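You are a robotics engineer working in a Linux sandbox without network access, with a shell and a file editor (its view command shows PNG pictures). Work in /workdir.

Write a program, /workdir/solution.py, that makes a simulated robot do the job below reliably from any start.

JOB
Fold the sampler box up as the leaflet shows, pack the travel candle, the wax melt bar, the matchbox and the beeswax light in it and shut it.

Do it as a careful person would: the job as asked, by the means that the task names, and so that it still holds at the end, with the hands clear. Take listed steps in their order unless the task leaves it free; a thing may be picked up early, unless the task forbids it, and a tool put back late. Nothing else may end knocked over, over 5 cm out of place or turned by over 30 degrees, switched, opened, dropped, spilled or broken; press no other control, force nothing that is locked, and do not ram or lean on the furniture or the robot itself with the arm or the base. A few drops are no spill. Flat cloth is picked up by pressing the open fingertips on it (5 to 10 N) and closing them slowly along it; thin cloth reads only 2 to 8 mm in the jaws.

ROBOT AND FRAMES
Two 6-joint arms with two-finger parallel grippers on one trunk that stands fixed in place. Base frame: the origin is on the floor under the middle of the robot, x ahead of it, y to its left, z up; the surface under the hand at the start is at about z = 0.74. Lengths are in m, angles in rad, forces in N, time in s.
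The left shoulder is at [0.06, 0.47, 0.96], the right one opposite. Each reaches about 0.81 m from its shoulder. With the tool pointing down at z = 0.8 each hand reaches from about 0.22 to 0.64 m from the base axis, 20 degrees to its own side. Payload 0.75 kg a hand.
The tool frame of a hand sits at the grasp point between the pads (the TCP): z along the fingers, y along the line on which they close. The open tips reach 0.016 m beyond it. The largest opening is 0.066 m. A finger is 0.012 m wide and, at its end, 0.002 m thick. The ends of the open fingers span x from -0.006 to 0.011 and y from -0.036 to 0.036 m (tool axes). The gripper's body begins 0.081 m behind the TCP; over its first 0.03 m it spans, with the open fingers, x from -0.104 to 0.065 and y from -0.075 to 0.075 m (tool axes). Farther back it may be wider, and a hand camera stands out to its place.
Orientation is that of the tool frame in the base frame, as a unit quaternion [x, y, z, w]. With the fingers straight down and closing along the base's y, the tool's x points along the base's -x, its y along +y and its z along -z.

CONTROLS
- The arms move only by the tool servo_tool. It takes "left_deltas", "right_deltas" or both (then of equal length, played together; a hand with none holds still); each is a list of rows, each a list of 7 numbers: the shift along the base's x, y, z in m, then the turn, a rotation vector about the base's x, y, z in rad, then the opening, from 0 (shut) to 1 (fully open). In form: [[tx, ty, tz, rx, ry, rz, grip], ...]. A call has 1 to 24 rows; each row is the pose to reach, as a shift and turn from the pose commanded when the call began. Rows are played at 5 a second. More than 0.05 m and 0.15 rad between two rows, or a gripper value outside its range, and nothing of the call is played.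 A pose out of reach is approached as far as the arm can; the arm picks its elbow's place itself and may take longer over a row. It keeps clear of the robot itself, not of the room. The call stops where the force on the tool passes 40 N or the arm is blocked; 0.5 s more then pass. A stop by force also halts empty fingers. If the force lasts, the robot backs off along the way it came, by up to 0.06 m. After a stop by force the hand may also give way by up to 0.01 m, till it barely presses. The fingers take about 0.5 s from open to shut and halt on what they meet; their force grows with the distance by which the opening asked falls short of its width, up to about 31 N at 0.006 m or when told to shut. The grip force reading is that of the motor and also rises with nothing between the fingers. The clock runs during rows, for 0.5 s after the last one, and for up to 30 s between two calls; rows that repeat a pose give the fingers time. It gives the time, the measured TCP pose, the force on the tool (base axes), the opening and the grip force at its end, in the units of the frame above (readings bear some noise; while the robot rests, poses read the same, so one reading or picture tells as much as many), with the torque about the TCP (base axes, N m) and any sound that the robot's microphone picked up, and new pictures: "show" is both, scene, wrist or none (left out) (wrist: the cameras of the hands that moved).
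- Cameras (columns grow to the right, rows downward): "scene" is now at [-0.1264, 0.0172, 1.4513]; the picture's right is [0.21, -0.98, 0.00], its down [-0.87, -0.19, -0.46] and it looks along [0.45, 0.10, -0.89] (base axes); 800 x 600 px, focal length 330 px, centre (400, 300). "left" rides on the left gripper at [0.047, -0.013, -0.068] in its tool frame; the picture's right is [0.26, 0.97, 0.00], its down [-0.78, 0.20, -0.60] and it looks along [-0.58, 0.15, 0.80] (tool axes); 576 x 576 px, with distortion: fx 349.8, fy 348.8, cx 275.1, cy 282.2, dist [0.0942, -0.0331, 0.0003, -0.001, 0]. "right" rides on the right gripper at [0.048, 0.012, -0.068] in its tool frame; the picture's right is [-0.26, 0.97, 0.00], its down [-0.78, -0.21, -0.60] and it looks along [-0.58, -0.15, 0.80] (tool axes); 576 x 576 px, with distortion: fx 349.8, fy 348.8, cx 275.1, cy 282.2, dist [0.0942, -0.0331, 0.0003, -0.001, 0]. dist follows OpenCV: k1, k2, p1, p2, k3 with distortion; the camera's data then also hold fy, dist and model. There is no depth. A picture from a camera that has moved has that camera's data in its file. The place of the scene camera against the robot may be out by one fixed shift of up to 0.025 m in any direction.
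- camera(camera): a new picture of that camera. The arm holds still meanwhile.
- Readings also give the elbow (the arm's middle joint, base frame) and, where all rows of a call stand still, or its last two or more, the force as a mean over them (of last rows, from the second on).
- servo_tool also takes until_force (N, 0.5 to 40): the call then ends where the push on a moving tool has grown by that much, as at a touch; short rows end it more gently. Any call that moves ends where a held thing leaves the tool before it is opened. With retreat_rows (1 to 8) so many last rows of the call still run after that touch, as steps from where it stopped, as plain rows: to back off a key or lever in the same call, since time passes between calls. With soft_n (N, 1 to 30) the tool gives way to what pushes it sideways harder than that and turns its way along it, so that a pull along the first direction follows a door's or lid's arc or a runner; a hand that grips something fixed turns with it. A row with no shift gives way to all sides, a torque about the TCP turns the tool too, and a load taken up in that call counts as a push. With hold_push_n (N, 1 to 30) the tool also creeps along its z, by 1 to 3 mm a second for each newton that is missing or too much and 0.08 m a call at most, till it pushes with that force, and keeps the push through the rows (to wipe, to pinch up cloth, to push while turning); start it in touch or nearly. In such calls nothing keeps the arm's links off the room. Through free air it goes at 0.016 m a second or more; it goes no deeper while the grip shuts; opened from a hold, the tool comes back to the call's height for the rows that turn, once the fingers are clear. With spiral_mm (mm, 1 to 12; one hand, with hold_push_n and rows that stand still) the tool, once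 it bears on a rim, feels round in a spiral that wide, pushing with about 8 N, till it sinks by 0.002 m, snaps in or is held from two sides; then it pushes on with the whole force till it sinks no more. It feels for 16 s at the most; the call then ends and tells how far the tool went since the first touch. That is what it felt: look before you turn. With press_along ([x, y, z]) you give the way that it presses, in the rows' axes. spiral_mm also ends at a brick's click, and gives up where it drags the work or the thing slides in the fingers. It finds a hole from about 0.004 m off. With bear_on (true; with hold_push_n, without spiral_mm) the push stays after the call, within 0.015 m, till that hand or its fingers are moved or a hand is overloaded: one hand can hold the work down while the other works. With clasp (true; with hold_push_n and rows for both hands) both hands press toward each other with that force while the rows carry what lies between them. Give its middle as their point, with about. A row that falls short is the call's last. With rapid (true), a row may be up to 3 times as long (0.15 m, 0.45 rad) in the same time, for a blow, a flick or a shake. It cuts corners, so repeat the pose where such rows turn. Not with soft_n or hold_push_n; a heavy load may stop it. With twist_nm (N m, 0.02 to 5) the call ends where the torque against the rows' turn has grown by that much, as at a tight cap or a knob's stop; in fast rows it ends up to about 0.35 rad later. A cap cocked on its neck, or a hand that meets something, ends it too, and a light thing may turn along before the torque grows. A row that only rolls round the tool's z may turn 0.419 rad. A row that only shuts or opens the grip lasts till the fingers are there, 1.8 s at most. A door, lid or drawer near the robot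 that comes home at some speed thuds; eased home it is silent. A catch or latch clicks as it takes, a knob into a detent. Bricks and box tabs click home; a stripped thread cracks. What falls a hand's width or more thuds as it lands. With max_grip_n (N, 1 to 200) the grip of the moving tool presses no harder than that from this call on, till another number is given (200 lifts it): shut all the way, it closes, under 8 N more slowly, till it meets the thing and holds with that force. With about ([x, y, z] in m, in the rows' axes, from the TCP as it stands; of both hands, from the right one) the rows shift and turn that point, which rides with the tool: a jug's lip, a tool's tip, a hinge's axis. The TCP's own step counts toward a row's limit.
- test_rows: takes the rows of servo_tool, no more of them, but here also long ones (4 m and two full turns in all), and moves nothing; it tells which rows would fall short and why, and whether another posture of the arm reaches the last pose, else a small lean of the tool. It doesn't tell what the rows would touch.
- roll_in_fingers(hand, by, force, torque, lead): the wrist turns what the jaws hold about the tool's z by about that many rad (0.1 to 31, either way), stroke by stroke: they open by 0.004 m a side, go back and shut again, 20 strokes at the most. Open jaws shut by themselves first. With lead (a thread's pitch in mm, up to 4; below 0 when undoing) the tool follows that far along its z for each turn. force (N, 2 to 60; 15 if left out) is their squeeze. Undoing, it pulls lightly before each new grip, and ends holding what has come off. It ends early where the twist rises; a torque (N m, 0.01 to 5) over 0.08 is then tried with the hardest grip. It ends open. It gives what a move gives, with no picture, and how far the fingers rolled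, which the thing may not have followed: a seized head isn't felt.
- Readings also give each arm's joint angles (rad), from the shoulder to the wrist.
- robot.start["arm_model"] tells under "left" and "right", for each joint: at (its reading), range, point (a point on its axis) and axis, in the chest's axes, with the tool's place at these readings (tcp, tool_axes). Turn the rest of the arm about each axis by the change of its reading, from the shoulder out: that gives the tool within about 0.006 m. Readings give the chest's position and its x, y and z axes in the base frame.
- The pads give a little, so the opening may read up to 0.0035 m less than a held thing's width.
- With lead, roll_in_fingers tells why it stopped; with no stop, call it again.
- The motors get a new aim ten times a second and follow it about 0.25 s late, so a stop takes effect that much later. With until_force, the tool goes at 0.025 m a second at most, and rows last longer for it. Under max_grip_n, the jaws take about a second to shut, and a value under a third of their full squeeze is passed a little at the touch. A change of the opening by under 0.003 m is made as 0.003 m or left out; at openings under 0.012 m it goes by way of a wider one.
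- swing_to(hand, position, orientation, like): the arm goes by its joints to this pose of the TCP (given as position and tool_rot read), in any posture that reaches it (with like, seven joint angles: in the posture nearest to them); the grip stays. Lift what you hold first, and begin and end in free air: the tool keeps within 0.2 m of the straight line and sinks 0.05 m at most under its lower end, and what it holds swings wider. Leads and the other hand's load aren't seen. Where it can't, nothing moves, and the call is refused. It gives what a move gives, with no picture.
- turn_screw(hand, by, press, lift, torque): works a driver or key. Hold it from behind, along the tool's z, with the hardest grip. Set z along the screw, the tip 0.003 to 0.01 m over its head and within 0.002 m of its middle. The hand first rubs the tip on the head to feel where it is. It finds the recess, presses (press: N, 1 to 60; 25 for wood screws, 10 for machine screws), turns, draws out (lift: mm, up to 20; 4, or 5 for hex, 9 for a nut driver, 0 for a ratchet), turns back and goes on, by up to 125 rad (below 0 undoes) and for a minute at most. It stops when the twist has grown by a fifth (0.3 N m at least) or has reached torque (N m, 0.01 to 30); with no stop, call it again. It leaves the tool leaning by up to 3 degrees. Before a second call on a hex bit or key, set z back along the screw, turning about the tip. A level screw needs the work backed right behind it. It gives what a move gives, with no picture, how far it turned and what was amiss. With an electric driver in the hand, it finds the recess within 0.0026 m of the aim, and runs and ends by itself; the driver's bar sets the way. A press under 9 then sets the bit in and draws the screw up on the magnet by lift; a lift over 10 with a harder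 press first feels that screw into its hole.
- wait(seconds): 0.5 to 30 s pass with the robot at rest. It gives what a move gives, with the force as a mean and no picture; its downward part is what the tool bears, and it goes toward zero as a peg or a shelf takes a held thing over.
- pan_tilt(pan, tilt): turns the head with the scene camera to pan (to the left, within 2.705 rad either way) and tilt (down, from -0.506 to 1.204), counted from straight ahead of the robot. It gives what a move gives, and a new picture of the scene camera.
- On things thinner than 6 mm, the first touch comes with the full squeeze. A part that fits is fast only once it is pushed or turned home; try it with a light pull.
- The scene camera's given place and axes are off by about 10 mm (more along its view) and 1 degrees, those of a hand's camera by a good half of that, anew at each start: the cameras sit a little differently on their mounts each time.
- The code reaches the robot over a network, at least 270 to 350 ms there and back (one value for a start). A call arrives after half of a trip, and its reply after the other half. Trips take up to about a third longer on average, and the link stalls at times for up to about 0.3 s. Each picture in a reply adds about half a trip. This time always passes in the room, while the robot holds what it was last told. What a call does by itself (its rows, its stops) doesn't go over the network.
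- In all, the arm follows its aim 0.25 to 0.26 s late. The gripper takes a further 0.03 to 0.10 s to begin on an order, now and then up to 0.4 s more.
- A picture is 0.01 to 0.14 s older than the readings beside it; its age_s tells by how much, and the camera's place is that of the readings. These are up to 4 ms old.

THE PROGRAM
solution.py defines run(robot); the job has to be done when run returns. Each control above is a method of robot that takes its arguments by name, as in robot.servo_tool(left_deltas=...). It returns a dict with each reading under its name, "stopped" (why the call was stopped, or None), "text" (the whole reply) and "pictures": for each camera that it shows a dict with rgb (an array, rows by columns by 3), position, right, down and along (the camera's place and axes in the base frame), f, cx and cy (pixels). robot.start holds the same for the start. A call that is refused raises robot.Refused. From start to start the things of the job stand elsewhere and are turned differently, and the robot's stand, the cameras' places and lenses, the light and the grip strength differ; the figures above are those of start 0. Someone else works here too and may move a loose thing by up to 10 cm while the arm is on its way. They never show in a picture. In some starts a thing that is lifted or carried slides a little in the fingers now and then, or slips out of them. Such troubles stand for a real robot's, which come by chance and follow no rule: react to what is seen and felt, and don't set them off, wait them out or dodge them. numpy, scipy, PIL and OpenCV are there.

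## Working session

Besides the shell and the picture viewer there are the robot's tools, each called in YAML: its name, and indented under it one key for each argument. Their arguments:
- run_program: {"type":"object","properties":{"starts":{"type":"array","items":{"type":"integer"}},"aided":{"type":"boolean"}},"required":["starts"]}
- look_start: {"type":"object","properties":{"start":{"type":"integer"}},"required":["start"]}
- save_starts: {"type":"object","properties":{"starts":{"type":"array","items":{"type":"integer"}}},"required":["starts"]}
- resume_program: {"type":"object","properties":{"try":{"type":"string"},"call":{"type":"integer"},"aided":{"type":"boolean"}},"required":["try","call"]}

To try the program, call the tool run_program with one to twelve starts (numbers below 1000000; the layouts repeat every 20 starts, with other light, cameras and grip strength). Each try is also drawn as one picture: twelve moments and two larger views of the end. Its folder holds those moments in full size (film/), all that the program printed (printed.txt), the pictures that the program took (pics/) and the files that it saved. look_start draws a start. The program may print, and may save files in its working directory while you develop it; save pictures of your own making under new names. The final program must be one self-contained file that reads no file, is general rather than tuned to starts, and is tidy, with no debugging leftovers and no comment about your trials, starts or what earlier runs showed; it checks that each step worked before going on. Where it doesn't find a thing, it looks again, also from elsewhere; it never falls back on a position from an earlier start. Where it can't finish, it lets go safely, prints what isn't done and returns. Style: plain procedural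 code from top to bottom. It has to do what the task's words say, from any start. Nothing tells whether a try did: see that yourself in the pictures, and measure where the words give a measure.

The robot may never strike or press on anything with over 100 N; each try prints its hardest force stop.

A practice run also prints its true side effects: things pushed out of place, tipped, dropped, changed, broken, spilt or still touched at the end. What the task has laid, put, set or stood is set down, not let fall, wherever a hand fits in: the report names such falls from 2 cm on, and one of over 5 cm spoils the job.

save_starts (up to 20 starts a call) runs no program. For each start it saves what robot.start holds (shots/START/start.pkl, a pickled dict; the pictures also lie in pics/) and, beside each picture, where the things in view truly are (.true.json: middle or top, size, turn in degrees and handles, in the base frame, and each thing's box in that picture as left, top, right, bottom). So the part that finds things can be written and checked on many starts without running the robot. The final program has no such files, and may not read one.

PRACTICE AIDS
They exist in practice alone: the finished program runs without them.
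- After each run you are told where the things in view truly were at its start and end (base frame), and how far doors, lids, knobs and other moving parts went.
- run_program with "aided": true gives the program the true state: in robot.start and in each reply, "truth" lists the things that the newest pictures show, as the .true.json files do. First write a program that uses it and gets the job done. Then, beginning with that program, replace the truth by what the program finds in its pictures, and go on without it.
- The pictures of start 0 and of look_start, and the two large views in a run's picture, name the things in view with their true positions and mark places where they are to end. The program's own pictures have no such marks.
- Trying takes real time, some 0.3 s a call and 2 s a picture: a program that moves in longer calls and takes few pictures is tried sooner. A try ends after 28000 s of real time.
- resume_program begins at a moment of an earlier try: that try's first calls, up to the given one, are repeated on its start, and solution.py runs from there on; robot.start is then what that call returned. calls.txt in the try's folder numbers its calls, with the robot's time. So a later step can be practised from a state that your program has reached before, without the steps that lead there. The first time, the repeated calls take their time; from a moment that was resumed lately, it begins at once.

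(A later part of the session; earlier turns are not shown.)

```bash
cd /workdir; sed -n 420,900p dev/main.py
```

```text
def corrected(view, x):
    """A view turned about its tool and shifted."""
    pivot, R = view.get("tcp", view["p"]), rot(x[:3])
    return dict(view, p=pivot + x[3:6] + R @ (view["p"] - pivot), R=R @ view["R"])


def hand_view(hand):
    """A picture of a hand's camera, placed by the calibrated mount and pose."""
    view = make_view(call("camera", camera=hand)["pictures"][hand])
    given_p, given_R = S["given"][hand]
    if hand not in S["mount"]:
        mount, agree = fit_mount(dict(view, p=given_p, R=given_R), S["reply"][hand + "_width"])
        if agree < 0.8:
            raise Failed(f"the {hand} camera does not show the fingertips clearly")
        S["mount"][hand] = mount
    R = view["R"] @ given_R.T
    p, R = view["p"] - R @ given_p + S["shift"][hand], S["twist"][hand] @ R
    view.update(p=p + R @ S["mount"][hand][0], R=R @ S["mount"][hand][1], tcp=p)
    mark_arms(view, hand)
    add_tones(view, hand)
    return view


def scene_view():
    view = corrected(make_view(call("camera", camera="scene")["pictures"]["scene"]), S["scene"])
    mark_arms(view, "scene")
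    add_tones(view, "scene")
    return view


# ---------------------------------------------------------------- the box

# The box frame lies on the table under the middle of the bottom: y points to the lid, z up.
CARD = 0.0028
SIDE_X, WALL_Y, EAR_Y, WALL_TOP, LID_Y, FLAP_Y, WING_X = 0.0864, 0.0815, 0.0782, 0.1308, 0.1306, 0.2835, 0.0821
SIDE_HEIGHT, WALL_WIDTH = 0.0496, 0.0068


def make_panels():
    """Each panel's parent, hinge point, hinge axis and outline in the flat blank (parents first)."""
    def mirrored(half):
        return half + [(-x, y) for x, y in half[::-1]]

    panels = {
        "bottom": (None, (0, 0), (1, 0), mirrored([(86.4, -81.5), (86.4, 81.5)])),
        "front": ("bottom", (0, -81.5), (-1, 0), mirrored([(88.2, -130.8), (88.2, -85.5), (86.4, -81.5)])),
        "top": ("front", (0, -130.8), (-1, 0), mirrored([(86, -137.6), (88.2, -130.8)])),
        "inner": ("top", (0, -137.6), (-1, 0), mirrored([(30.1, -185.8), (32.1, -188.8), (63.3, -188.8), (65.3, -185.8),
                                                       (81.2, -185.8), (84.2, -137.6)])),
        "back": ("bottom", (0, 81.5), (1, 0), mirrored([(86.7, 81.5), (86.7, 130.6)])),
        "lid": ("back", (0, 130.6), (1, 0), mirrored([(82.1, 130.6), (82.1, 283.5)])),
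        "flap": ("lid", (0, 283.5), (1, 0), mirrored([(77.8, 283.5), (65.7, 324.9)])),
    }
    for s in (1, -1):
        for name, parent, point, axis, outline in (
                ("side", "bottom", (86.4, 0), (0, -s), [(86.4, -78.2), (136, -78.2), (136, 78.2), (86.4, 78.2)]),
                ("front ear", ("side", s), (0, -78.2), (-1, 0), [(90.1, -139.4), (123.9, -139.4), (134.1, -119.4), (134.1, -78.2), (90.1, -78.2)]),
                ("back ear", ("side", s), (0, 78.2), (1, 0), [(90.1, 78.2), (134.1, 78.2), (134.1, 114.6), (124, 134.5), (90.1, 134.5)]),
                ("wing", "lid", (82.1, 0), (0, -s), [(82.1, 136), (90, 138.2), (96, 141.9), (106.8, 152.7), (115.8, 166.9), (123.3, 182.2),
                                                     (123.3, 261.3), (82.1, 277.8)])):
            panels[name, s] = (parent, (s * point[0], point[1]), axis, [(s * x, y) for x, y in outline][::s])
    return {name: dict(parent=parent, point=np.r_[np.array(point) / 1000, CARD / 2], axis=np.r_[axis, 0.0], outline=np.array(outline) / 1000)
            for name, (parent, point, axis, outline) in panels.items()}


PANELS = make_panels()
NAMES = list(PANELS)


def make_edges():
    """Points along all panel edges: panel, the panel whose hinge the edge is (or -1), place, direction."""
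    slots = [np.array([(s * 29.3, -78.2), (s * 29.3, -73.6), (s * 66.1, -73.6), (s * 66.1, -78.2)][::s]) / 1000 for s in (1, -1)]
    rows = []
    for index, name in enumerate(NAMES):
        hinges = [k for k, other in enumerate(NAMES) if k and (other == name or PANELS[other]["parent"] == name)]
        for outline in [PANELS[name]["outline"]] + (slots if name == "bottom" else []):
            for a, b in zip(outline, np.roll(outline, -1, 0)):
                n = max(1, int(np.linalg.norm(b - a) / 0.003))
                for k in range(n):
                    point = a + (b - a) * (k + 0.5) / n
                    on = [h for h in hinges if abs(np.cross(PANELS[NAMES[h]]["axis"], np.r_[point, 0] - PANELS[NAMES[h]]["point"])[2]) < 2e-4]
                    rows.append((index, on[0] if on else -1, *point, CARD / 2, *unit(b - a), 0))
    rows = np.array(rows)
    return rows[:, 0].astype(int), rows[:, 1].astype(int), rows[:, 2:5], rows[:, 5:8]


EDGES = make_edges()


def box_frame():
    x, y, yaw = S["box"]
    return np.array([x, y, TABLE]), rot([0, 0, yaw])


def fold(angles):
    """Rotation and shift of every panel from the flat blank into the base frame."""
    origin, axes = box_frame()
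    frames = {None: (axes, origin)}
    for name, panel in PANELS.items():
        R, t = frames[panel["parent"]]
        step = rot(panel["axis"] * np.radians(angles.get(name, 0.0)))
        frames[name] = (R @ step, t + R @ (panel["point"] - step @ panel["point"]))
    return np.array([frames[name][0] for name in NAMES]), np.array([frames[name][1] for name in NAMES])


def hidden(eye, points, own, frames):
    """Which points lie behind another panel."""
    covered = np.zeros(len(points), bool)
    for index, name in enumerate(NAMES):
        a, b = (eye - frames[1][index]) @ frames[0][index], (points - frames[1][index]) @ frames[0][index]
        face = CARD if a[2] > CARD / 2 else 0.0
        k = (face - a[2]) / (b[:, 2] - a[2] + 1e-12)
        hit = a[:2] + k[:, None] * (b[:, :2] - a[:2])
        outline = cv2.convexHull(PANELS[name]["outline"].astype(np.float32))[:, 0]
        sides = unit(np.roll(outline, -1, 0) - outline)
        depth = (sides[:, 0] * (hit[:, 1:] - outline[:, 1]) - sides[:, 1] * (hit[:, :1] - outline[:, 0])).min(1)
        covered |= (own != index) & (k > 0) & (np.abs(b[:, 2] - face) > 0.001) & (k < 1) & (depth > -0.001)
    return covered


def visible_edges(view, angles, panels=None):
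    """The edges that a view should show. The fluted cut faces, which run along y in the blank, count as dark lines."""
    panel, hinge, flat, along = [part if panels is None else part[np.isin(EDGES[0], panels)] for part in EDGES]
    frames = fold(angles)
    outward = np.cross(along, UP)
    sight = np.einsum("nij,ni->nj", frames[0][panel], view["p"] - frames[1][panel]) - flat
    distance, face = np.linalg.norm(sight, axis=1), np.sign(sight[:, 2])
    bend = np.where(hinge < 0, 0.0, np.array([angles.get(name, 0.0) for name in NAMES])[hinge])
    width = (hinge < 0) * (sight * outward).sum(1) / distance ** 2 * CARD * view["focal"][0]
    cut, fluted, broad = width > 0.8, np.abs(along[:, 1]) > 0.6, np.abs(sight[:, 2]) > 0.1 * distance
    line = cut & fluted & (width > 2.5)
    inset = np.where(face > 0, np.tan(np.radians(np.clip(bend, 0, 110)) / 2), 0)
    depth = np.where(line, 0, np.where(cut & ~fluted, -face, face))
    flat = flat + (UP * depth[:, None] - outward * inset[:, None]) * CARD / 2
    outward = np.where(cut[:, None], -face[:, None] * UP, outward)
    points, along, outward = [np.einsum("nij,nj->ni", frames[0][panel], part) for part in (flat, along, outward)]
    points = points + frames[1][panel]
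    pixels, normal = normals(view, points, along, outward)
    keep = ((hinge < 0) | (bend > 25)) & (broad | cut) & np.all((pixels > 4) & (pixels < np.array(view["grey"].shape[::-1]) - 5), 1)
    keep &= ((points - view["p"]) @ view["R"][:, 2] > 0.02) & (sample(view["arm"], pixels, 1.0) < 0.5)
    keep[keep] = ~hidden(view["p"], points[keep], panel[keep], frames)
    edges = dict(panel=panel, flat=flat, pixel=pixels, normal=normal, crease=hinge >= 0, dark=cut & fluted, line=line * width)
    return {key: value[keep] for key, value in edges.items()}


def edge_score(view, edges, offsets):
    """How much the picture looks like each edge, at some offsets across it."""
    normal, width = edges["normal"][:, None], edges["line"][:, None, None]
    pixels = edges["pixel"][:, None] + normal * offsets[:, None]
    step = sample(view["light"], pixels - normal, 4.5) - sample(view["light"], pixels + normal, 4.5)
    warm = sample(view["warm"], pixels - 2 * normal)
    score = np.where(edges["dark"][:, None], step, np.abs(step)) + 1.35 * np.maximum(warm - sample(view["warm"], pixels + 2 * normal), 0)
    run = normal[..., ::-1] * [1, -1] * width
    middle, *sides = [np.mean([sample(view["light"], pixels + across * normal + k * run, 4.5) for k in (-0.6, -0.3, 0, 0.3, 0.6)], 0)
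                      for across in (0, 0.5 * width + 1, -0.5 * width - 1)]
    ridge = 0.7 * np.minimum(*sides) + 0.3 * np.maximum(*sides) - middle
    score = np.where(width[..., 0] > 0, ridge * (sample(view["warm"], pixels) > 0.12), score * (warm > 0.18))
    return score * (sample(view["arm"], pixels + normal, 1.0) < 0.5)


# How far a view may be out before and after its camera is set right: turns about x, y and z, then shifts along them.
LOOSE, TIGHT = (0.06, 0.06, 0.08, 0.025, 0.025, 0.012), (0.01, 0.01, 0.04, 0.01, 0.01, 0.004)


def fit_box(view, known, free, start, slack, reaches, panels=None):
    """Fit the view's pose and some hinge angles to the card's edges.

    Returns the correction of the view (turn about the tool, shift), the angles, and each panel's edge points: found, expected."""
    prior = np.r_[slack, [10.0] * len(free)]

    def unpack(x):
        return corrected(view, x), {**known, **{name: known.get(name, 0.0) + change for name, change in zip(free, x[6:])}}

    x = np.r_[start[:6], np.zeros(len(free))]
    for reach in reaches:
        edges = visible_edges(*unpack(x), panels)
        panel, normal = edges["panel"], edges["normal"]
        if len(panel) < 12:
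            return x, dict(known), np.zeros((len(NAMES), 2))
        offsets = np.arange(-reach - 1, reach + 1.1, 0.5)
        offset, height = peak(edge_score(view, edges, offsets), offsets, reach)
        found = edges["pixel"] + normal * offset[:, None]
        weight = np.clip((height - 0.05) / 0.15, 0, 1) * np.where(edges["crease"], 0.4, 1.0)

        def misfit(x):
            moved, angles = unpack(x)
            R, t = fold(angles)
            return ((project(moved, np.einsum("nij,nj->ni", R[panel], edges["flat"]) + t[panel]) - found) * normal).sum(1)

        for _ in range(4):
            error = misfit(x)
            jac = np.stack([(misfit(x + d) - error) / 0.01 for d in np.diag(prior) * 0.01], 1)
            w = weight / (1 + (error / (0.3 * reach)) ** 2) / (0.6 * reach) ** 2
            x = x - prior * np.linalg.solve(jac.T @ (jac * w[:, None]) + np.eye(len(x)), jac.T @ (w * error) + x / prior)
    hit = (weight > 0) & (np.abs(misfit(x)) < 1.2 + 0.15 * edges["line"])
    counts = [np.bincount(panel, use * np.where(edges["crease"], 0.3, 1.0), len(NAMES)) for use in (hit, hit | ~edges["crease"])]
    return x, unpack(x)[1], np.stack(counts, 1)


def family(names):
    """Indices of these panels and of all that hang on them."""
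    found = []
    for index, name in enumerate(NAMES):
        if name in names or (index and NAMES.index(PANELS[name]["parent"]) in found):
            found.append(index)
    return found


def prism(outline, bottom, top):
    return np.array([(*point, z) for point in outline for z in (bottom, top)])


def panel_corners(angles):
    return [prism(PANELS[name]["outline"], 0, CARD) @ R.T + t for name, R, t in zip(NAMES, *fold(angles))]


def agreement(view, card, angles, panels):
    """How well some panels explain the picture: their edges, and the card's colour in their silhouette."""
    edges = visible_edges(view, angles, panels)
    found = np.clip((edge_score(view, edges, np.arange(-2.0, 2.1)).max(1, initial=0) - 0.05) / 0.15, 0, 1)
    covered = np.zeros(card.shape, np.uint8)
    for corners in panel_corners(angles):
        if ((corners - view["p"]) @ view["R"][:, 2]).min() > 0.02:
            cv2.fillConvexPoly(covered, cv2.convexHull(np.round(4 * project(view, corners) - 6).astype(np.int32)), 1, shift=4)
    return ((found - 0.3) * np.where(edges["crease"], 0.4, 1.0)).sum() + 0.15 * card[covered > 0].sum()


def scan_angles(view, angles, unknown):
    """The angles of some hinges, each within a range, that explain the picture best."""
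    card = cv2.resize(likeness(view, "box").astype(np.float32), None, fx=0.25, fy=0.25, interpolation=cv2.INTER_AREA)
    angles = dict(angles)
    chains = [[name for name in unknown if NAMES.index(name) in family([root])] for root in unknown]
    for chain in [chain for chain in chains if not any(set(chain) < set(other) for other in chains)]:
        def vote(trial):
            return agreement(view, card, {**angles, **dict(zip(chain, trial))}, family(chain))

        step = (2.0, 5.0, 9.0)[len(chain) - 1]
        trials = sorted(product(*[np.arange(unknown[name][0], unknown[name][1] + 0.1, step) for name in chain]), key=vote)[-4:]
        while step > 2:
            step /= 2
            trials = [max(trial + step * np.array(list(product((-1, 0, 1), repeat=len(chain)))), key=vote) for trial in trials]
        angles.update(zip(chain, max(trials, key=vote)))
    return angles


def share_found(counts):
    return counts[:, 0].sum() / max(counts[:, 1].sum(), 30)


def read_box(hand, view, unknown=None, free=(), first=False):
    """Correct the box's place and angles and the hand's pose from a view; tells whether it shows them well enough.

    Unknown gives the range to search for hinges that may stand anywhere; free names those that are roughly known."""
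    unknown = unknown or {}
    slack, reaches = (LOOSE, (40, 30, 30, 22, 22, 15, 10, 6, 4, 3, 2)) if first else (TIGHT, (24, 16, 10, 6, 4, 3, 2))
    x, angles, counts = fit_box(view, S["angles"], (), np.zeros(6), slack, reaches, np.setdiff1d(range(len(NAMES)), family(unknown)))
    free = list(unknown) + list(free)
    if free:
        x, angles, counts = fit_box(view, scan_angles(corrected(view, x), angles, unknown), free, x, slack, (8, 5, 3, 2))
    if share_found(counts) < (0.8 if first else 0.5) or any(counts[family([name]), 0].sum() < 8 for name in unknown):
        return False
    twist, move_by = x[:3] * [1, 1, 0], x[3:6] * UP
    S["box"] = np.r_[view["tcp"][:2] + rot(-x[2] * UP)[:2, :2] @ (S["box"][:2] - view["tcp"][:2] - x[3:5]), S["box"][2] - x[2]]
    S["angles"], S["shift"][hand], S["twist"][hand] = angles, S["shift"][hand] + move_by, rot(twist) @ S["twist"][hand]
    return True


# ---------------------------------------------------------------- finding things

def ring(corners, radius):
    angles = 2 * np.pi * (np.arange(corners) + 0.5) / corners
    return radius * np.c_[np.cos(angles), np.sin(angles)]


# Shape is the part that shows the colour; grips are the ways to close the fingers, as turn from its x axis and width.
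ITEMS = {
    "wax melt bar": dict(shape=prism(ring(4, 2 ** 0.5) * [0.0375, 0.021], 0, 0.019), radius=0.043, period=180, grips=[(90, 0.042)]),
    "matchbox": dict(shape=prism(ring(4, 2 ** 0.5) * [0.0265, 0.018], 0, 0.017), radius=0.032, period=180, grips=[(90, 0.036), (0, 0.053)]),
    "travel candle": dict(shape=prism(ring(16, 0.0235), 0.021, 0.021), radius=0.027, period=1, grips=[(a, 0.054) for a in range(0, 180, 15)]),
    "beeswax light": dict(shape=prism(ring(6, 0.023), 0, 0.018), radius=0.023, period=60, grips=[(a, 0.040) for a in (0, 60, 120)]),
}


def shadow(view, parts, place):
    """Where convex parts, standing at a place (x, y, turn), hide the table's plane from a camera."""
    outlines = []
    for part in parts:
        points = part @ rot(place[2] * UP).T + [*place[:2], TABLE] - view["p"]
        outlines.append((view["p"] + points * ((TABLE - view["p"][2]) / np.minimum(points[:, 2:], -0.02)))[:, :2])
    return outlines


def paint(outlines, centre, half, step):
    image = np.zeros((2 * half + 1,) * 2, np.uint8)
    for outline in outlines:
        corners = np.round(16 * ((outline - centre[:2]) / step + half)).astype(np.int32)[:, ::-1]
        cv2.fillConvexPoly(image, cv2.convexHull(np.ascontiguousarray(corners)), 1, shift=4)
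    return image


def locate(view, name, parts, guess, reach, turns, step):
    """The place near a guess at which a shape matches a colour best, and how well (1 at most)."""
    size = int(max(np.abs(outline - guess[:2]).max() for a in turns for outline in shadow(view, parts, guess + a * UP)) / step) + 7
    margin = int(reach / step)
    flat, best = flatten(view, likeness(view, name), guess, size + margin, step), (-1.0, guess)
    for angle in turns:
        inside = paint(shadow(view, parts, guess + angle * UP), guess, size, step)
        border = cv2.dilate(inside, np.ones((3, 3)), iterations=5) - inside
        votes = cv2.matchTemplate(flat, (0.6 * inside / inside.sum() - 0.4 * border / border.sum()).astype(np.float32), cv2.TM_CCORR)
        at = np.unravel_index(votes.argmax(), votes.shape)
        best = max(best, (votes[at], guess + np.r_[(np.array(at) - margin) * step, angle]), key=lambda entry: entry[0])
    return best[1], best[0]


def find_item(view, name, guess, reach):
    """An item's place and turn in a picture, or None."""
    item = ITEMS[name]
    place = locate(view, name, [item["shape"]], guess, reach, np.radians(np.arange(0, item["period"], 30)), 0.003)[0]
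    for turns in (np.arange(0, item["period"], 12), np.arange(-9, 10, 3) if item["period"] > 1 else [0]):
        place, score = locate(view, name, [item["shape"]], place, 0.012, np.radians(turns), 0.0012)
    return place if score > 0.5 else None


def box_parts():
    """The panels as they are folded, in the box frame."""
    origin, axes = box_frame()
    return [(corners - origin) @ axes for corners in panel_corners(S["angles"])]


def find_box(view, guess, reach, turn_by):
    """The box's place and turn in a picture, and how well it matches."""
    parts = box_parts()
    place = locate(view, "box", parts, guess, reach, np.radians(np.arange(-turn_by, turn_by + 1, 4)), 0.006)[0]
    return locate(view, "box", parts, place, 0.02, np.radians(np.arange(-3, 3.1, 1)), 0.0025)


def look(hand, unknown=None, free=(), first=False):
    """Read the box with a hand's camera, searching the picture where it is not as expected; tells whether it was seen."""
    view, before = hand_view(hand), S["box"]
    if read_box(hand, view, unknown, free, first):
        return True
    S["box"] = find_box(view, before, 0.12, 16)[0]
    if read_box(hand, view, unknown, free, first):
        return True
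    S["box"] = before
    return False


# Maps of the table have square cells about a point ahead of the robot.
MAP_CENTRE, MAP_HALF, MAP_STEP = np.array([0.5, 0.0]), 170, 0.004


def on_map(layer, points):
    cells = np.clip(np.round((np.asarray(points)[..., :2] - MAP_CENTRE) / MAP_STEP).astype(int) + MAP_HALF, 0, 2 * MAP_HALF)
    return layer[cells[..., 0], cells[..., 1]]


def footprint(parts, places):
    """A map of what convex parts cover at some places."""
    return paint([(part @ rot(place[2] * UP).T)[:, :2] + place[:2] for place in places for part in parts], MAP_CENTRE, MAP_HALF, MAP_STEP)


def clearance(blocked):
    """A map of the distance to the nearest blocked cell."""
    return MAP_STEP * cv2.distanceTransform((blocked == 0).astype(np.uint8), cv2.DIST_L2, 5)


def map_room(view):
    """A map of the distance to the table's edges and to everything on it that has no part in the job."""
    ours = footprint(box_parts(), [S["box"]])
    for name, place in S["items"].items():
        ours |= footprint([ring(12, ITEMS[name]["radius"] + 0.012) @ np.eye(2, 3)], [place])
    bare = (flatten(view, likeness(view, "table"), MAP_CENTRE, MAP_HALF, MAP_STEP) > 0).astype(np.uint8)
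    bare = cv2.morphologyEx(bare | cv2.dilate(ours, np.ones((5, 5))), cv2.MORPH_CLOSE, np.ones((3, 3)))
    return clearance(1 - bare)


# ---------------------------------------------------------------- moves in the box frame

X, Y = np.array([1.0, 0.0, 0.0]), np.array([0.0, 1.0, 0.0])


def slant(toward_x, toward_y, camera_side):
    """Tool orientation with the fingers pointing down, leaning by so many degrees toward x and y."""
    return tool([np.tan(np.radians(toward_x)), np.tan(np.radians(toward_y)), -1], camera_side)


def lean(heading, degrees):
    """Tool orientation with both fingertips level, leaning toward a heading (degrees from x) and the camera on the other side."""
    way = np.array([np.cos(np.radians(heading)), np.sin(np.radians(heading)), 0])
    return tool(polar(way, degrees - 90), -way)


def tip_corners(opening):
    half = opening * OPENING / 2
    return np.array([(x, s * y, 0.016) for x in (-0.002, 0.0079) for y in (half, half + 0.0021) for s in (1, -1)])


def at(point, R, opening=0.0, lead=None):
    """Tool pose with the fingertips over a point of the box frame and their lowest corner at its height.

    With lead, the low corner that lies farthest that way takes the place of the tips' middle."""
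    corners = tip_corners(opening) @ R.T
    offset = corners.mean(0) if lead is None else corners[(corners @ (lead - UP)).argmax()].copy()
    offset[2] = corners[:, 2].min()
    origin, axes = box_frame()
    return origin + axes @ (point - offset), axes @ R


def spot(name, point, angles):
    """Where a point of the flat blank lies in the box frame once the hinges are turned."""
    origin, axes = box_frame()
    R, t = fold({**S["angles"], **angles})
    return (R[NAMES.index(name)] @ point + t[NAMES.index(name)] - origin) @ axes


def outward(name):
    """The way from a panel's hinge to its free edge in the flat blank."""
    return np.cross(UP, PANELS[name]["axis"])


def polar(out, degrees):
    a = np.radians(degrees)
    return out * np.cos(a) + UP * np.sin(a)


def swing(hand, a, b):
    """Poses on the straight way from a to b, with the wrist rolling the way that its range allows."""
    def upright(z):
        return rot(np.cross(-UP, z) / np.sinc(np.arccos(min(1.0, -z[2])) / np.pi))

    def heading(p, R):
        inward = bearing(p - shoulder(hand)) + np.pi
        return inward + wrap(bearing(upright(R[:, 2]).T @ R[:, 0]) - inward)

    first, last, path = heading(*a), heading(*b), []
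    n = 1 + int(max(np.linalg.norm(b[0] - a[0]) / 0.03, np.hypot(last - first, np.linalg.norm(b[1][:, 2] - a[1][:, 2])) / 0.12))
    for k in np.arange(1, n + 1) / n:
        R = upright(unit(a[1][:, 2] + k * (b[1][:, 2] - a[1][:, 2]))) @ rot((first + k * (last - first) - np.pi) * UP) @ DOWN
        path.append((a[0] + k * (b[0] - a[0]), R))
    return path


def travel(hand, where, opening=None, height=0.11):
    """Go to a pose by way of a height that clears the card."""
    start = goal(hand)
    over_start, over_end = [(np.r_[p[:2], max(p[2], TABLE + height)], R) for p, R in (start, where[:2])]
    rise = between(start, over_start) if over_start[0][2] - start[0][2] > 1e-3 else []
    rest = swing(hand, over_start, over_end) + (between(over_end, where) if over_end[0][2] - where[0][2] > 1e-3 else [])
    drive({hand: rise + [point + (S["grip"][hand] if opening is None else opening,) for point in rest]})


def push(hand, stroke, **options):
    """Play poses, each with the force (box frame) that the hand is to exert there; a holding hand pushes back."""
    axes = box_frame()[1]
    paths = {hand: [pushing(hand, where, axes @ force) for where, force in stroke]}
    for other, (held, down) in S["holding"].items():
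        paths[other] = []
        for where, force in stroke:
            back = -0.65 * axes @ (force * [1, 1, 0])
            paths[other].append(pushing(other, held, back - down * UP, np.cross(where[0] - held[0], back) * UP))
    drive(paths, touch=True, **options)


def watch(hand, point, R, unknown=None, free=(), opening=1.0, height=0.11):
    """Look at the box with the fingertips at a point of its frame, and from farther back where it is not seen."""
    before = S["box"]
    for back in (0.0, 0.04, 0.02):
        travel(hand, at(point - back * R[:, 2], R), opening, height)
        if look(hand, unknown, free):
            break
    else:
        raise Failed("the box is not seen")
    if np.linalg.norm(S["box"][:2] - before[:2]) > 0.03:
        raise Failed("the box has moved")


def hold(hand, point, R, force=14.0, opening=1.0):
    """Press a flat panel on the table with the fingertips."""
```

```bash
cd /workdir; sed -n 900,1310p dev/main.py
```

```text
    """Press a flat panel on the table with the fingertips."""
    watch(hand, point + 0.08 * UP, R, opening=opening)
    settle(hand, at(point + 0.004 * UP, R, opening))
    push(hand, [(at(point, R, opening), 0 * UP), (at(point, R, opening), -force * UP)])
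    S["holding"] = {hand: (at(point, R, opening), force)}


def let_go(way=0.04 * UP):
    """Lift the holding hand off the card and draw it away (box frame)."""
    holding, S["holding"] = S["holding"], {}
    for hand in holding:
        p, R = pose(hand)
        drive({hand: [(p, R), (p + 0.02 * UP, R), (p + box_frame()[1] @ way, R)]})


def withdraw(hand, way):
    """Take the push off a hand and draw it away (box frame)."""
    p, R = pose(hand)
    push(hand, [((p + box_frame()[1] @ way * share, R), 0 * UP) for share in (0, 0.4, 1)])
    anchor(hand, S["side"][hand])


def pad(point, R, opening, out):
    """Tool pose with the low corner of the outer finger's pad at a point of the box frame."""
    way = np.sign(R[:, 1] @ out) * R[:, 1]
    corner = R @ [0.0079 if R[2, 0] < 0 else -0.002, 0, 0.016] + way * opening * OPENING / 2
    origin, axes = box_frame()
    return origin + axes @ (point - corner), axes @ R, opening


def pry(hand, name, edge, R, end, over=20.0, narrow=0.5, squeeze=6.5):
    """Crease flat card: press a fingertip against a panel's cut edge and carry the edge up briskly by friction.

    End gives the angles that the hinges are to reach."""
    out, start = outward(name), {hinge: S["angles"].get(hinge, 0.0) for hinge in end}
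    height = spot(name, edge, {})[2]

    def tip(share, gap=0.0, above=0.0):
        angles = {hinge: start[hinge] + share * (end[hinge] - start[hinge]) for hinge in end}
        slope = sum(angles.values())
        turned = np.interp(slope, (12, 50), (0, over))
        bite = np.interp(slope, (55, 90), (np.clip(height, 0, 0.008), 0.016))
        point = spot(name, edge, angles) - bite * polar(out, 82 + turned) + gap * out + above * UP
        where = pad(point, turn(PANELS[name]["axis"], turned) @ R, np.interp(slope, (40, 70), (1, narrow)), out)
        return where, -np.interp(slope, (32, 70), (squeeze, 2)) * out

    down = 6 * UP * (height < 0.008)
    travel(hand, tip(0, 0.007, 0.02)[0][:2], 1, 0.11)
    settle(hand, tip(0, 0.007, 0.004)[0][:2])
    stroke = [(tip(0, 0.007)[0], 0 * UP)]
    stroke += [(tip(0, gap)[0], -share * squeeze * out - down) for gap, share in ((0.007, 0), (0.004, 0.2), (0, 0.6), (0, 1))]
    push(hand, stroke)
    if down.any():
        p, R1 = pose(hand)
        error = (p + tip_corners(1) @ R1.T)[:, 2].min() - TABLE
        S["shift"][hand] = S["shift"][hand] - min(error, 0.004) * (error > -0.0045) * UP
    rows = 2 + int(np.linalg.norm(spot(name, edge, end) - spot(name, edge, {})) / 0.012)
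    stroke = [(tip(0)[0], -squeeze * out - 0.4 * down)] + [tip(share) for share in np.linspace(0, 1, rows + 1)[1:] ** 1.4]
    push(hand, stroke)
    withdraw(hand, 0.05 * UP + 0.015 * out)


def sweep(hand, name, edge, R, end, press=2.0, dwell=6.0):
    """Push a lifted panel over with the shut fingers and keep it there till the crease has set."""
    out, start = outward(name), S["angles"][name]
    face = 111.5 - np.degrees(np.arctan2(-R[:, 2] @ out, -R[2, 2]))

    def tip(angle, gap=0.0):
        point = spot(name, edge, {name: angle}) - np.interp(angle, (60, 100), (0.016, 0.01)) * polar(out, max(angle, face)) + gap * out
        return at(np.r_[point[:2], max(point[2], 0.002)], R, 0, -out)

    travel(hand, tip(start, 0.012), 0, 0.08)
    settle(hand, tip(start, 0.005), 0.002)
    stroke = [(tip(angle), 1.5 * k * polar(out, angle + 90)) for k, angle in zip(np.linspace(0, 1, 12), np.linspace(start, end, 12))]
    push(hand, stroke + [(tip(end), stroke[-1][1] - k * press * UP) for k in (0.3, 0.6, 1)])
    call("wait", seconds=dwell)
    push(hand, [(tip(end), 0 * UP), (tip(end - 15), 0 * UP)])
    withdraw(hand, 0.06 * polar(out, 55))


def swing_ear(hand, name, end):
    """Take an ear of a raised side between the fingers and turn it inward about its hinge."""
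    s, start = name[1], S["angles"].get(name, 0.0)
    along, rest = -1 if name[0] == "front ear" else 1, S["angles"]["side", s]

    def grip(angle, wall=89.0, height=0.0):
        R, t = [part[NAMES.index(name)] for part in fold({**S["angles"], name: angle, ("side", s): wall})]
        return R @ [s * (0.126 + height), along * (EAR_Y + 0.04), CARD / 2] + t, tool(-s * R[:, 0], along * R[:, 1])

    travel(hand, grip(start, rest, 0.035), 0.4, 0.085)
    settle(hand, grip(start, rest, 0.03), 0.0015)
    drive({hand: [grip(start, rest, 0.015), grip(start, rest), grip(start, rest) + (0,), grip(start), grip(start)]}, touch=True, max_grip_n=10)
    push(hand, [(grip(angle), 0 * UP) for angle in np.linspace(start, end, 21)])
    call("wait", seconds=3)
    back = 0.6 * end - 2
    push(hand, [(grip(angle), 0 * UP) for angle in np.linspace(end, back, 6)])
    drive({hand: [grip(back) + (0.3,)] * 3 + [grip(back, height=z) for z in (0.025, 0.05)]}, max_grip_n=200)


def way_to(target):
    """The shift and turn from the box's place to another."""
    return np.r_[target[:2] - S["box"][:2], wrap(target[2] - S["box"][2])]


def shares(change):
    return np.linspace(0, 1, 3 + int(np.abs(change * [1, 1, 0.2]).max() / 0.012))[1:]


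def drag(contacts, target, force=6.0):
    """Slide the blank to a place on the table under the fingertips of both hands, given as point and orientation."""
    held = {}
    for hand, (point, R) in contacts.items():
        watch(hand, point + 0.09 * UP, R)
        settle(hand, at(point + 0.004 * UP, R, 1), 0.002)
        held[hand] = at(point, R, 1)
        push(hand, [(held[hand], -share * force * UP) for share in (0, 1, 1)])
    first, start, sent = np.array([pose(hand)[0] for hand in HANDS]), S["box"], np.zeros(3)

    def moved(p, R, change):
        middle, turned = start * [1, 1, 0], rot(change[2] * UP)
        return middle + change * [1, 1, 0] + turned @ (p - middle), turned @ R

    for _ in range(3):
        change = way_to(target)
        drive({hand: [pushing(hand, moved(*held[hand], sent + share * change), -force * UP) for share in shares(change)]
               for hand in HANDS}, touch=True)
        sent, now = sent + change, np.array([pose(hand)[0] for hand in HANDS])
        yaw = wrap(bearing(now[1] - now[0]) - bearing(first[1] - first[0]))
        S["box"] = np.r_[now.mean(0)[:2] - rot(yaw * UP)[:2, :2] @ (first.mean(0)[:2] - start[:2]), start[2] + yaw]
        if np.abs(way_to(target) * [1, 1, 0.2]).max() < 0.004:
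            break
    drive({hand: [(p + z * UP, R) for z in (0, 0.03, 0.06)] for hand, (p, R) in zip(HANDS, map(pose, HANDS))})


def raise_front(hand):
    """Push the lifted strip upright with the shut fingers and fold its end over the ears."""
    front, top = S["angles"]["front"], S["angles"].get("top", 0.0) + S["angles"].get("inner", 0.0)

    def behind(reach, front, top, inner=0.0, gap=0.002):
        point = spot("inner", np.array([0, -0.1376 - reach, -gap]), {"front": front, "top": top, "inner": inner})
        return pad(point, slant(0, np.interp(front + top, (90, 170), (50, 15)), S["near"] * X), 0, -Y)

    travel(hand, behind(0.055, front, top, gap=0.025)[:2], 0)
    settle(hand, behind(0.04, front, top, gap=0.018)[:2], 0.002)
    stroke = [(behind(0.028, front, top, gap=0.012), 0 * UP)]
    for share in np.linspace(0, 1, 8):
        angles = front + share * (90 - front), top + min(8, 40 * share)
        stroke.append((behind(0.026 - 0.01 * share, *angles), 2.5 * polar(-Y, sum(angles) + 90)))
    push(hand, stroke)
    push(hand, [(behind(np.interp(angle, (30, 90), (0.016, 0.022)), 90, angle), 2 * Y + 3 * polar(Y, -angle)) for angle in np.linspace(top + 8, 90, 6)])
    push(hand, [(behind(0.024 + 0.00025 * inner, 90, 97, inner), 2.5 * Y - 5 * UP) for inner in (5, 15, 25, 35, 45)])
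    call("wait", seconds=3)
    withdraw(hand, mm(0, -30, 55))


def roll(hand):
    """Hold the front wall up with one finger and bring the inner wall down against the ears with the other."""
    start = S["angles"]["front"]

    def behind(front, gap=0.0):
        return pad(spot("front", np.array([0, 0.015 - WALL_TOP, -gap]), {"front": front}), slant(0, 50, S["near"] * X), 1, -Y)

    def astride(lean_by, y, z):
        angle = np.radians(lean_by)
        width = (y + 0.083) / np.cos(angle) if lean_by >= 0 else (y + 0.083) * np.cos(angle) + (z - 0.051) * np.sin(angle)
        return pad(np.array([0, y, z]), slant(0, lean_by, S["near"] * X), max(0, width / OPENING), Y)

    def go(keys, force, **options):
        push(hand, [(astride(lean_by, y / 1000, z / 1000), force) for lean_by, y, z in keys], **options)

    travel(hand, behind(start, 0.015)[:2], 1)
    settle(hand, behind(start, 0.008)[:2], 0.002)
    push(hand, [(behind(front), 4 * k * Y) for k, front in zip(np.linspace(0, 1, 7), np.linspace(start, 90, 7))])
    go([(42, -40, 66), (33, -37, 54), (24, -36, 43)], 3 * Y - UP)
    go([(14, -39, 32), (6, -42, 21)], 2 * Y - 2 * UP)
    go([(6, -42, 21)], -2 * UP)
    let_go(mm(0, 60, 90))
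    go([(-2, -45, 12), (-6, -48, 6)], -3 * UP)
    go([(-6, -48, 6)] * 2, 0 * UP)
    go([(-6, -56, 7), (-6, -64, 8)], 0 * UP)
    go([(-6, -72, 8), (-5, -80, 8), (-5, -83, 8), (-5, -83, 8)], 0 * UP)
    go([(-2, -83, 7), (2, -83, 6), (2, -83, 6)], -6 * UP)
    go([(2, -83, 6)] * 5, -8 * UP, max_grip_n=5)
    p, R = pose(hand)
    push(hand, [((p, R, opening), 0 * UP) for opening in (0.2, 0.25, 0.3, 0.3)], max_grip_n=200)
    withdraw(hand, 0.07 * UP)


def seat(hand):
    """Press the rolled wall down so that its tabs are fully home."""
    R = slant(0, 0, -Y)
    travel(hand, at(mm(0, -76, 70), R), 0)
    settle(hand, at(mm(0, -76, 58), R))
    push(hand, [(at(mm(0, -76, 52), R), -force * UP) for force in (0, 4, 8, 12, 12, 12)])
    withdraw(hand, 0.04 * UP)


def fork(name, point, angles, camera_side, back=0.0):
    """Tool pose with a point of a panel between the pads and the fingers pointing at its hinge."""
    R, t = [part[NAMES.index(name)] for part in fold({**S["angles"], **angles})]
    out = outward(name)
    return R @ (point + back * out + CARD / 2 * UP) + t, tool(-R @ out, box_frame()[1] @ camera_side)


def clamp(hand, name, point, camera_side, tilt=0.0, force=0.0):
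    """Grip a standing wall from above, leaning along it, and bear down on it."""
    p, R = fork(name, point, {}, camera_side)
    R = turn(R[:, 1], tilt) @ R
    travel(hand, (p + 0.045 * UP, R), 0.5)
    settle(hand, (p + 0.036 * UP, R), 0.0015)
    drive({hand: [(p + z * UP, R) for z in (0.02, 0.01, 0)]})
    shut_fingers(hand, 22)
    if force:
        push(hand, [((p, R), -share * force * UP) for share in (0, 0.5, 1)])
        S["holding"] = {hand: ((p, R), force)}


def unclamp(hand):
    S["holding"] = {}
    p, R = pose(hand)
    drive({hand: [(p, R)] + [(p, R, 0.45)] * 3 + [(p + z * R[:, 2] / R[2, 2], R) for z in (0.02, 0.045)]}, max_grip_n=200)


def carry(hand, name, point, camera_side, target):
    """Grip a standing wall from above and slide the box to a place on the table."""
    clamp(hand, name, point, camera_side)
    start, change, path = S["box"], way_to(target), []
    for share in shares(change):
        S["box"] = start + share * change
        path.append(fork(name, point, {}, camera_side))
    drive({hand: path})
    unclamp(hand)


def lift_lid(hand, end=66.0):
    """Take the lid by its flap and bend the back wall up, pulling so that the lid stays straight."""
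    start, flap = S["angles"].get("back", 0.0), S["angles"]["flap"]

    def grip(angle, back=0.0):
        angles = {"back": angle, "flap": flap}
        return fork("flap", np.array([0, 0.308, 0]), angles, S["near"] * X, back)

    travel(hand, grip(start, 0.04), 0.5)
    settle(hand, grip(start, 0.034), 0.0015)
    drive({hand: [grip(start, 0.02), grip(start, 0.01), grip(start)]})
    shut_fingers(hand, 15)
    push(hand, [(grip(angle), min(2.5, angle / 2) * polar(Y, angle)) for angle in np.linspace(start, end, 14)])
    call("wait", seconds=3)
    rest = 0.5 * end
    push(hand, [(grip(angle), 0 * UP) for angle in np.linspace(end, rest, 6)])
    drive({hand: [grip(rest) + (0.5,)] * 3 + [grip(rest, 0.025), grip(rest, 0.05)]}, max_grip_n=200)


def lid_tip(angle, gap=0.0):
    """Pose of the shut fingers behind the lid's end, for the sum of the back wall's and the lid's angles."""
    angles = {"back": min(angle, 89.0), "lid": max(angle - 89.0, 0.0)}
    R = slant(0, np.interp(angle, (70, 160), (-55, -38)), Y)
    face = 110.0 - np.degrees(np.arctan2(-R[1, 2], -R[2, 2]))
    point = spot("lid", np.array([0, FLAP_Y, 0]), angles) - np.interp(angle, (120, 170), (0.035, 0.045)) * polar(Y, max(angle, face)) + gap * Y
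    return at(point, R, 0, -Y)


# ---------------------------------------------------------------- the things to pack

# Where each thing goes: how far from the box's middle away from the robot and to its left.
SLOTS = {"wax melt bar": (0.031, -0.031), "matchbox": (-0.042, 0.033), "travel candle": (-0.042, -0.024), "beeswax light": (0.040, 0.029)}
GRASP_Z, CARRY_Z = 0.021, 0.081


def side_of(hand):
    return 1 if hand == "left" else -1


def hand_for(name):
    return "left" if S["items"][name][1] > 0.03 else "right"


def park(*hands, height=0.146):
    for hand in hands:
        k = side_of(hand)
        travel(hand, (np.array([0.41, 0.27 * k, TABLE + height]), slant(0, -10 * k, Y * k)), 1, height - 0.036)


def make_way(*hands):
    """Park those of some hands that are over the middle of the table."""
    park(*[hand for hand in hands if goal(hand)[0][1] * side_of(hand) < 0.25])


def step_aside():
    """Raise both hands out of the scene camera's way."""
    paths = {}
    for hand in HANDS:
        p, R = goal(hand)
        above = (np.r_[p[:2], max(p[2], TABLE + 0.13)], R)
        paths[hand] = between((p, R), above) + swing(hand, above, (np.array([0.33, 0.44 * side_of(hand), TABLE + 0.27]), DOWN))
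    drive(paths)


def survey(view, names):
    """Find things on the table, first in a view of the scene camera and then with the head turned to either side."""
    missing = list(names)
    for pan in (None, -0.45, 0.45, 0.0):
        if pan is not None:
            call("pan_tilt", pan=pan, tilt=HEAD_TILT)
            view = scene_view()
        for name in list(missing):
            place = find_item(view, name, np.r_[MAP_CENTRE, 0], 0.62)
            if place is not None:
                S["items"][name] = place
                missing.remove(name)
        if pan is None and not missing:
            return
    if missing:
        raise Failed(f"the {missing[0]} is not seen")


def grasps(hand, name, place):
    """Ways to take a thing, the handiest first: tool orientation, width, and the turn that it is off by."""
    centre, options = np.r_[place[:2], TABLE + GRASP_Z], []
    others = [(S["items"][other][:2], ITEMS[other]["radius"]) for other in S["items"] if other != name]
    inward, pivot = unit(np.r_[shoulder(hand)[:2] - place[:2], 0]), S["arm"][hand]["point"][1]
    for (angle, width), skew, flip in product(ITEMS[name]["grips"], (0, 12, -12, 24, -24), (0, 180)):
        if skew and width > 0.045:
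            continue
        level = turn(UP, np.degrees(place[2]) + angle + skew + flip - 90) @ DOWN
        tips = [centre[:2] + s * (width / 2 + 0.012) * level[:2, 1] for s in (1, -1)]
        cost = abs(skew) / 6 + 0.4 * (1 - level[:, 0] @ inward) + 3 * (width > ITEMS[name]["grips"][0][1])
        cost += 6 * sum(np.linalg.norm(tip - other) < radius + 0.006 for tip in tips for other, radius in others)
        for tilt, sideways in product((0, 12, -12, 24, -24, 35, -35), (0, 10, -10)):
            R = level @ turn(Y, tilt) @ turn(X, sideways)
            if np.linalg.norm(centre - 0.2 * R[:, 2] - pivot) < 0.59:
                body = centre + np.array([[-0.14, 0, -0.12], [0, 0.09, -0.09], [0, -0.09, -0.09], [0.075, 0, -0.09]]) @ R.T
                crowded = ((body[:, 0] > 0.58) & (on_map(S["room"], body) < 0.01)).sum()
                options.append((cost + abs(tilt) / 8 + abs(sideways) / 2 + 5 * crowded, R, width, skew))
    return [option[1:] for option in sorted(options, key=lambda option: option[0])]


def choose_grasp(hand, name, place):
    """The handiest grasp that the arm reaches without straightening its wrist."""
    start, centre = goal(hand), np.r_[place[:2], TABLE + GRASP_Z]
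    for grasp in grasps(hand, name, place)[:25]:
        above = (centre - 0.1 * grasp[0][:, 2], grasp[0])
        try:
            steps = plan(hand, swing(hand, start, above) + between(above, (centre, grasp[0])))
        except Failed:
            continue
        if min(abs(step[1][4]) for step in steps[-5:]) > 0.2:
            return grasp
    raise Failed(f"the {name} is out of reach")


def spy(hand, name, reach):
    """Look for a thing near where it was with a hand's camera; tells how far off it is, or None."""
    last = S["items"][name]
    place = find_item(hand_view(hand), name, last, reach)
    if place is None:
        return None
    place[2] = last[2] + wrap(place[2] - last[2], np.radians(ITEMS[name]["period"])) * (ITEMS[name]["period"] > 1)
    S["items"][name] = place
    return np.linalg.norm((place - last) * [1, 1, 0.03])


def holds(hand, width):
    return abs(S["reply"][hand + "_width"] + 0.0015 - width) < 0.006


def pick(hand, name):
    """Close in on a thing by sight and grip it."""
    height = 0.1
    for _ in range(6):
        R, width, skew = choose_grasp(hand, name, S["items"][name])
        centre = np.r_[S["items"][name][:2], TABLE + GRASP_Z]
        if height > 0.05:
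            travel(hand, (centre - height * R[:, 2], R), 1)
        else:
            drive({hand: swing(hand, goal(hand), (centre - height * R[:, 2], R))})
        off = spy(hand, name, 0.14 if height > 0.05 else 0.03)
        if off is None and height > 0.05:
            raise Failed(f"the {name} is not where it was")
        if off is not None and height < 0.05 and off < 0.012:
            break
        height = 0.1 if off is None or off > 0.04 else 0.04
    else:
        raise Failed(f"the {name} is not seen clearly")
    centre = np.r_[S["items"][name][:2], TABLE + GRASP_Z + 0.012 * abs(R[2, 1])]
    settle(hand, (centre - 0.036 * R[:, 2], R), 0.002)
    opening = min(1.0, (width + (0.012 if skew else 0.022)) / OPENING)
    drive({hand: [(centre - back * R[:, 2], R, opening) for back in (0.036, 0.024, 0.012, 0, 0)]})
    shut_fingers(hand, 14)
    if not holds(hand, width):
        raise Failed(f"the {name} is not gripped")
    S["load"] = dict(hand=hand, name=name, R=R, width=width)


def release(hand, wider):
    """Open the fingers a little where they are and lift them clear."""
    (p, R), opening = pose(hand), min(1.0, (S["reply"][hand + "_width"] + wider) / OPENING)
    drive({hand: [(p, R, opening)] * 3 + [(p + z * UP, R) for z in (0.015, 0.035, 0.06) if p[2] < TABLE + 0.2]}, max_grip_n=200)


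def check_load():
    if not holds(S["load"]["hand"], S["load"]["width"]):
        name, S["load"] = S["load"]["name"], None
        raise Failed(f"the {name} has slipped from the fingers")


def set_down(p, R):
    """Lower the held thing till it stands, and let go of it."""
    hand, name = S["load"]["hand"], S["load"]["name"]
    drive({hand: between(goal(hand), (p + 0.012 * UP, R), 0.02)}, touch=True)
    drive({hand: [(p + z * UP, R) for z in (0.012, 0.006, 0.001, -0.004, -0.004)]}, touch=True)
```

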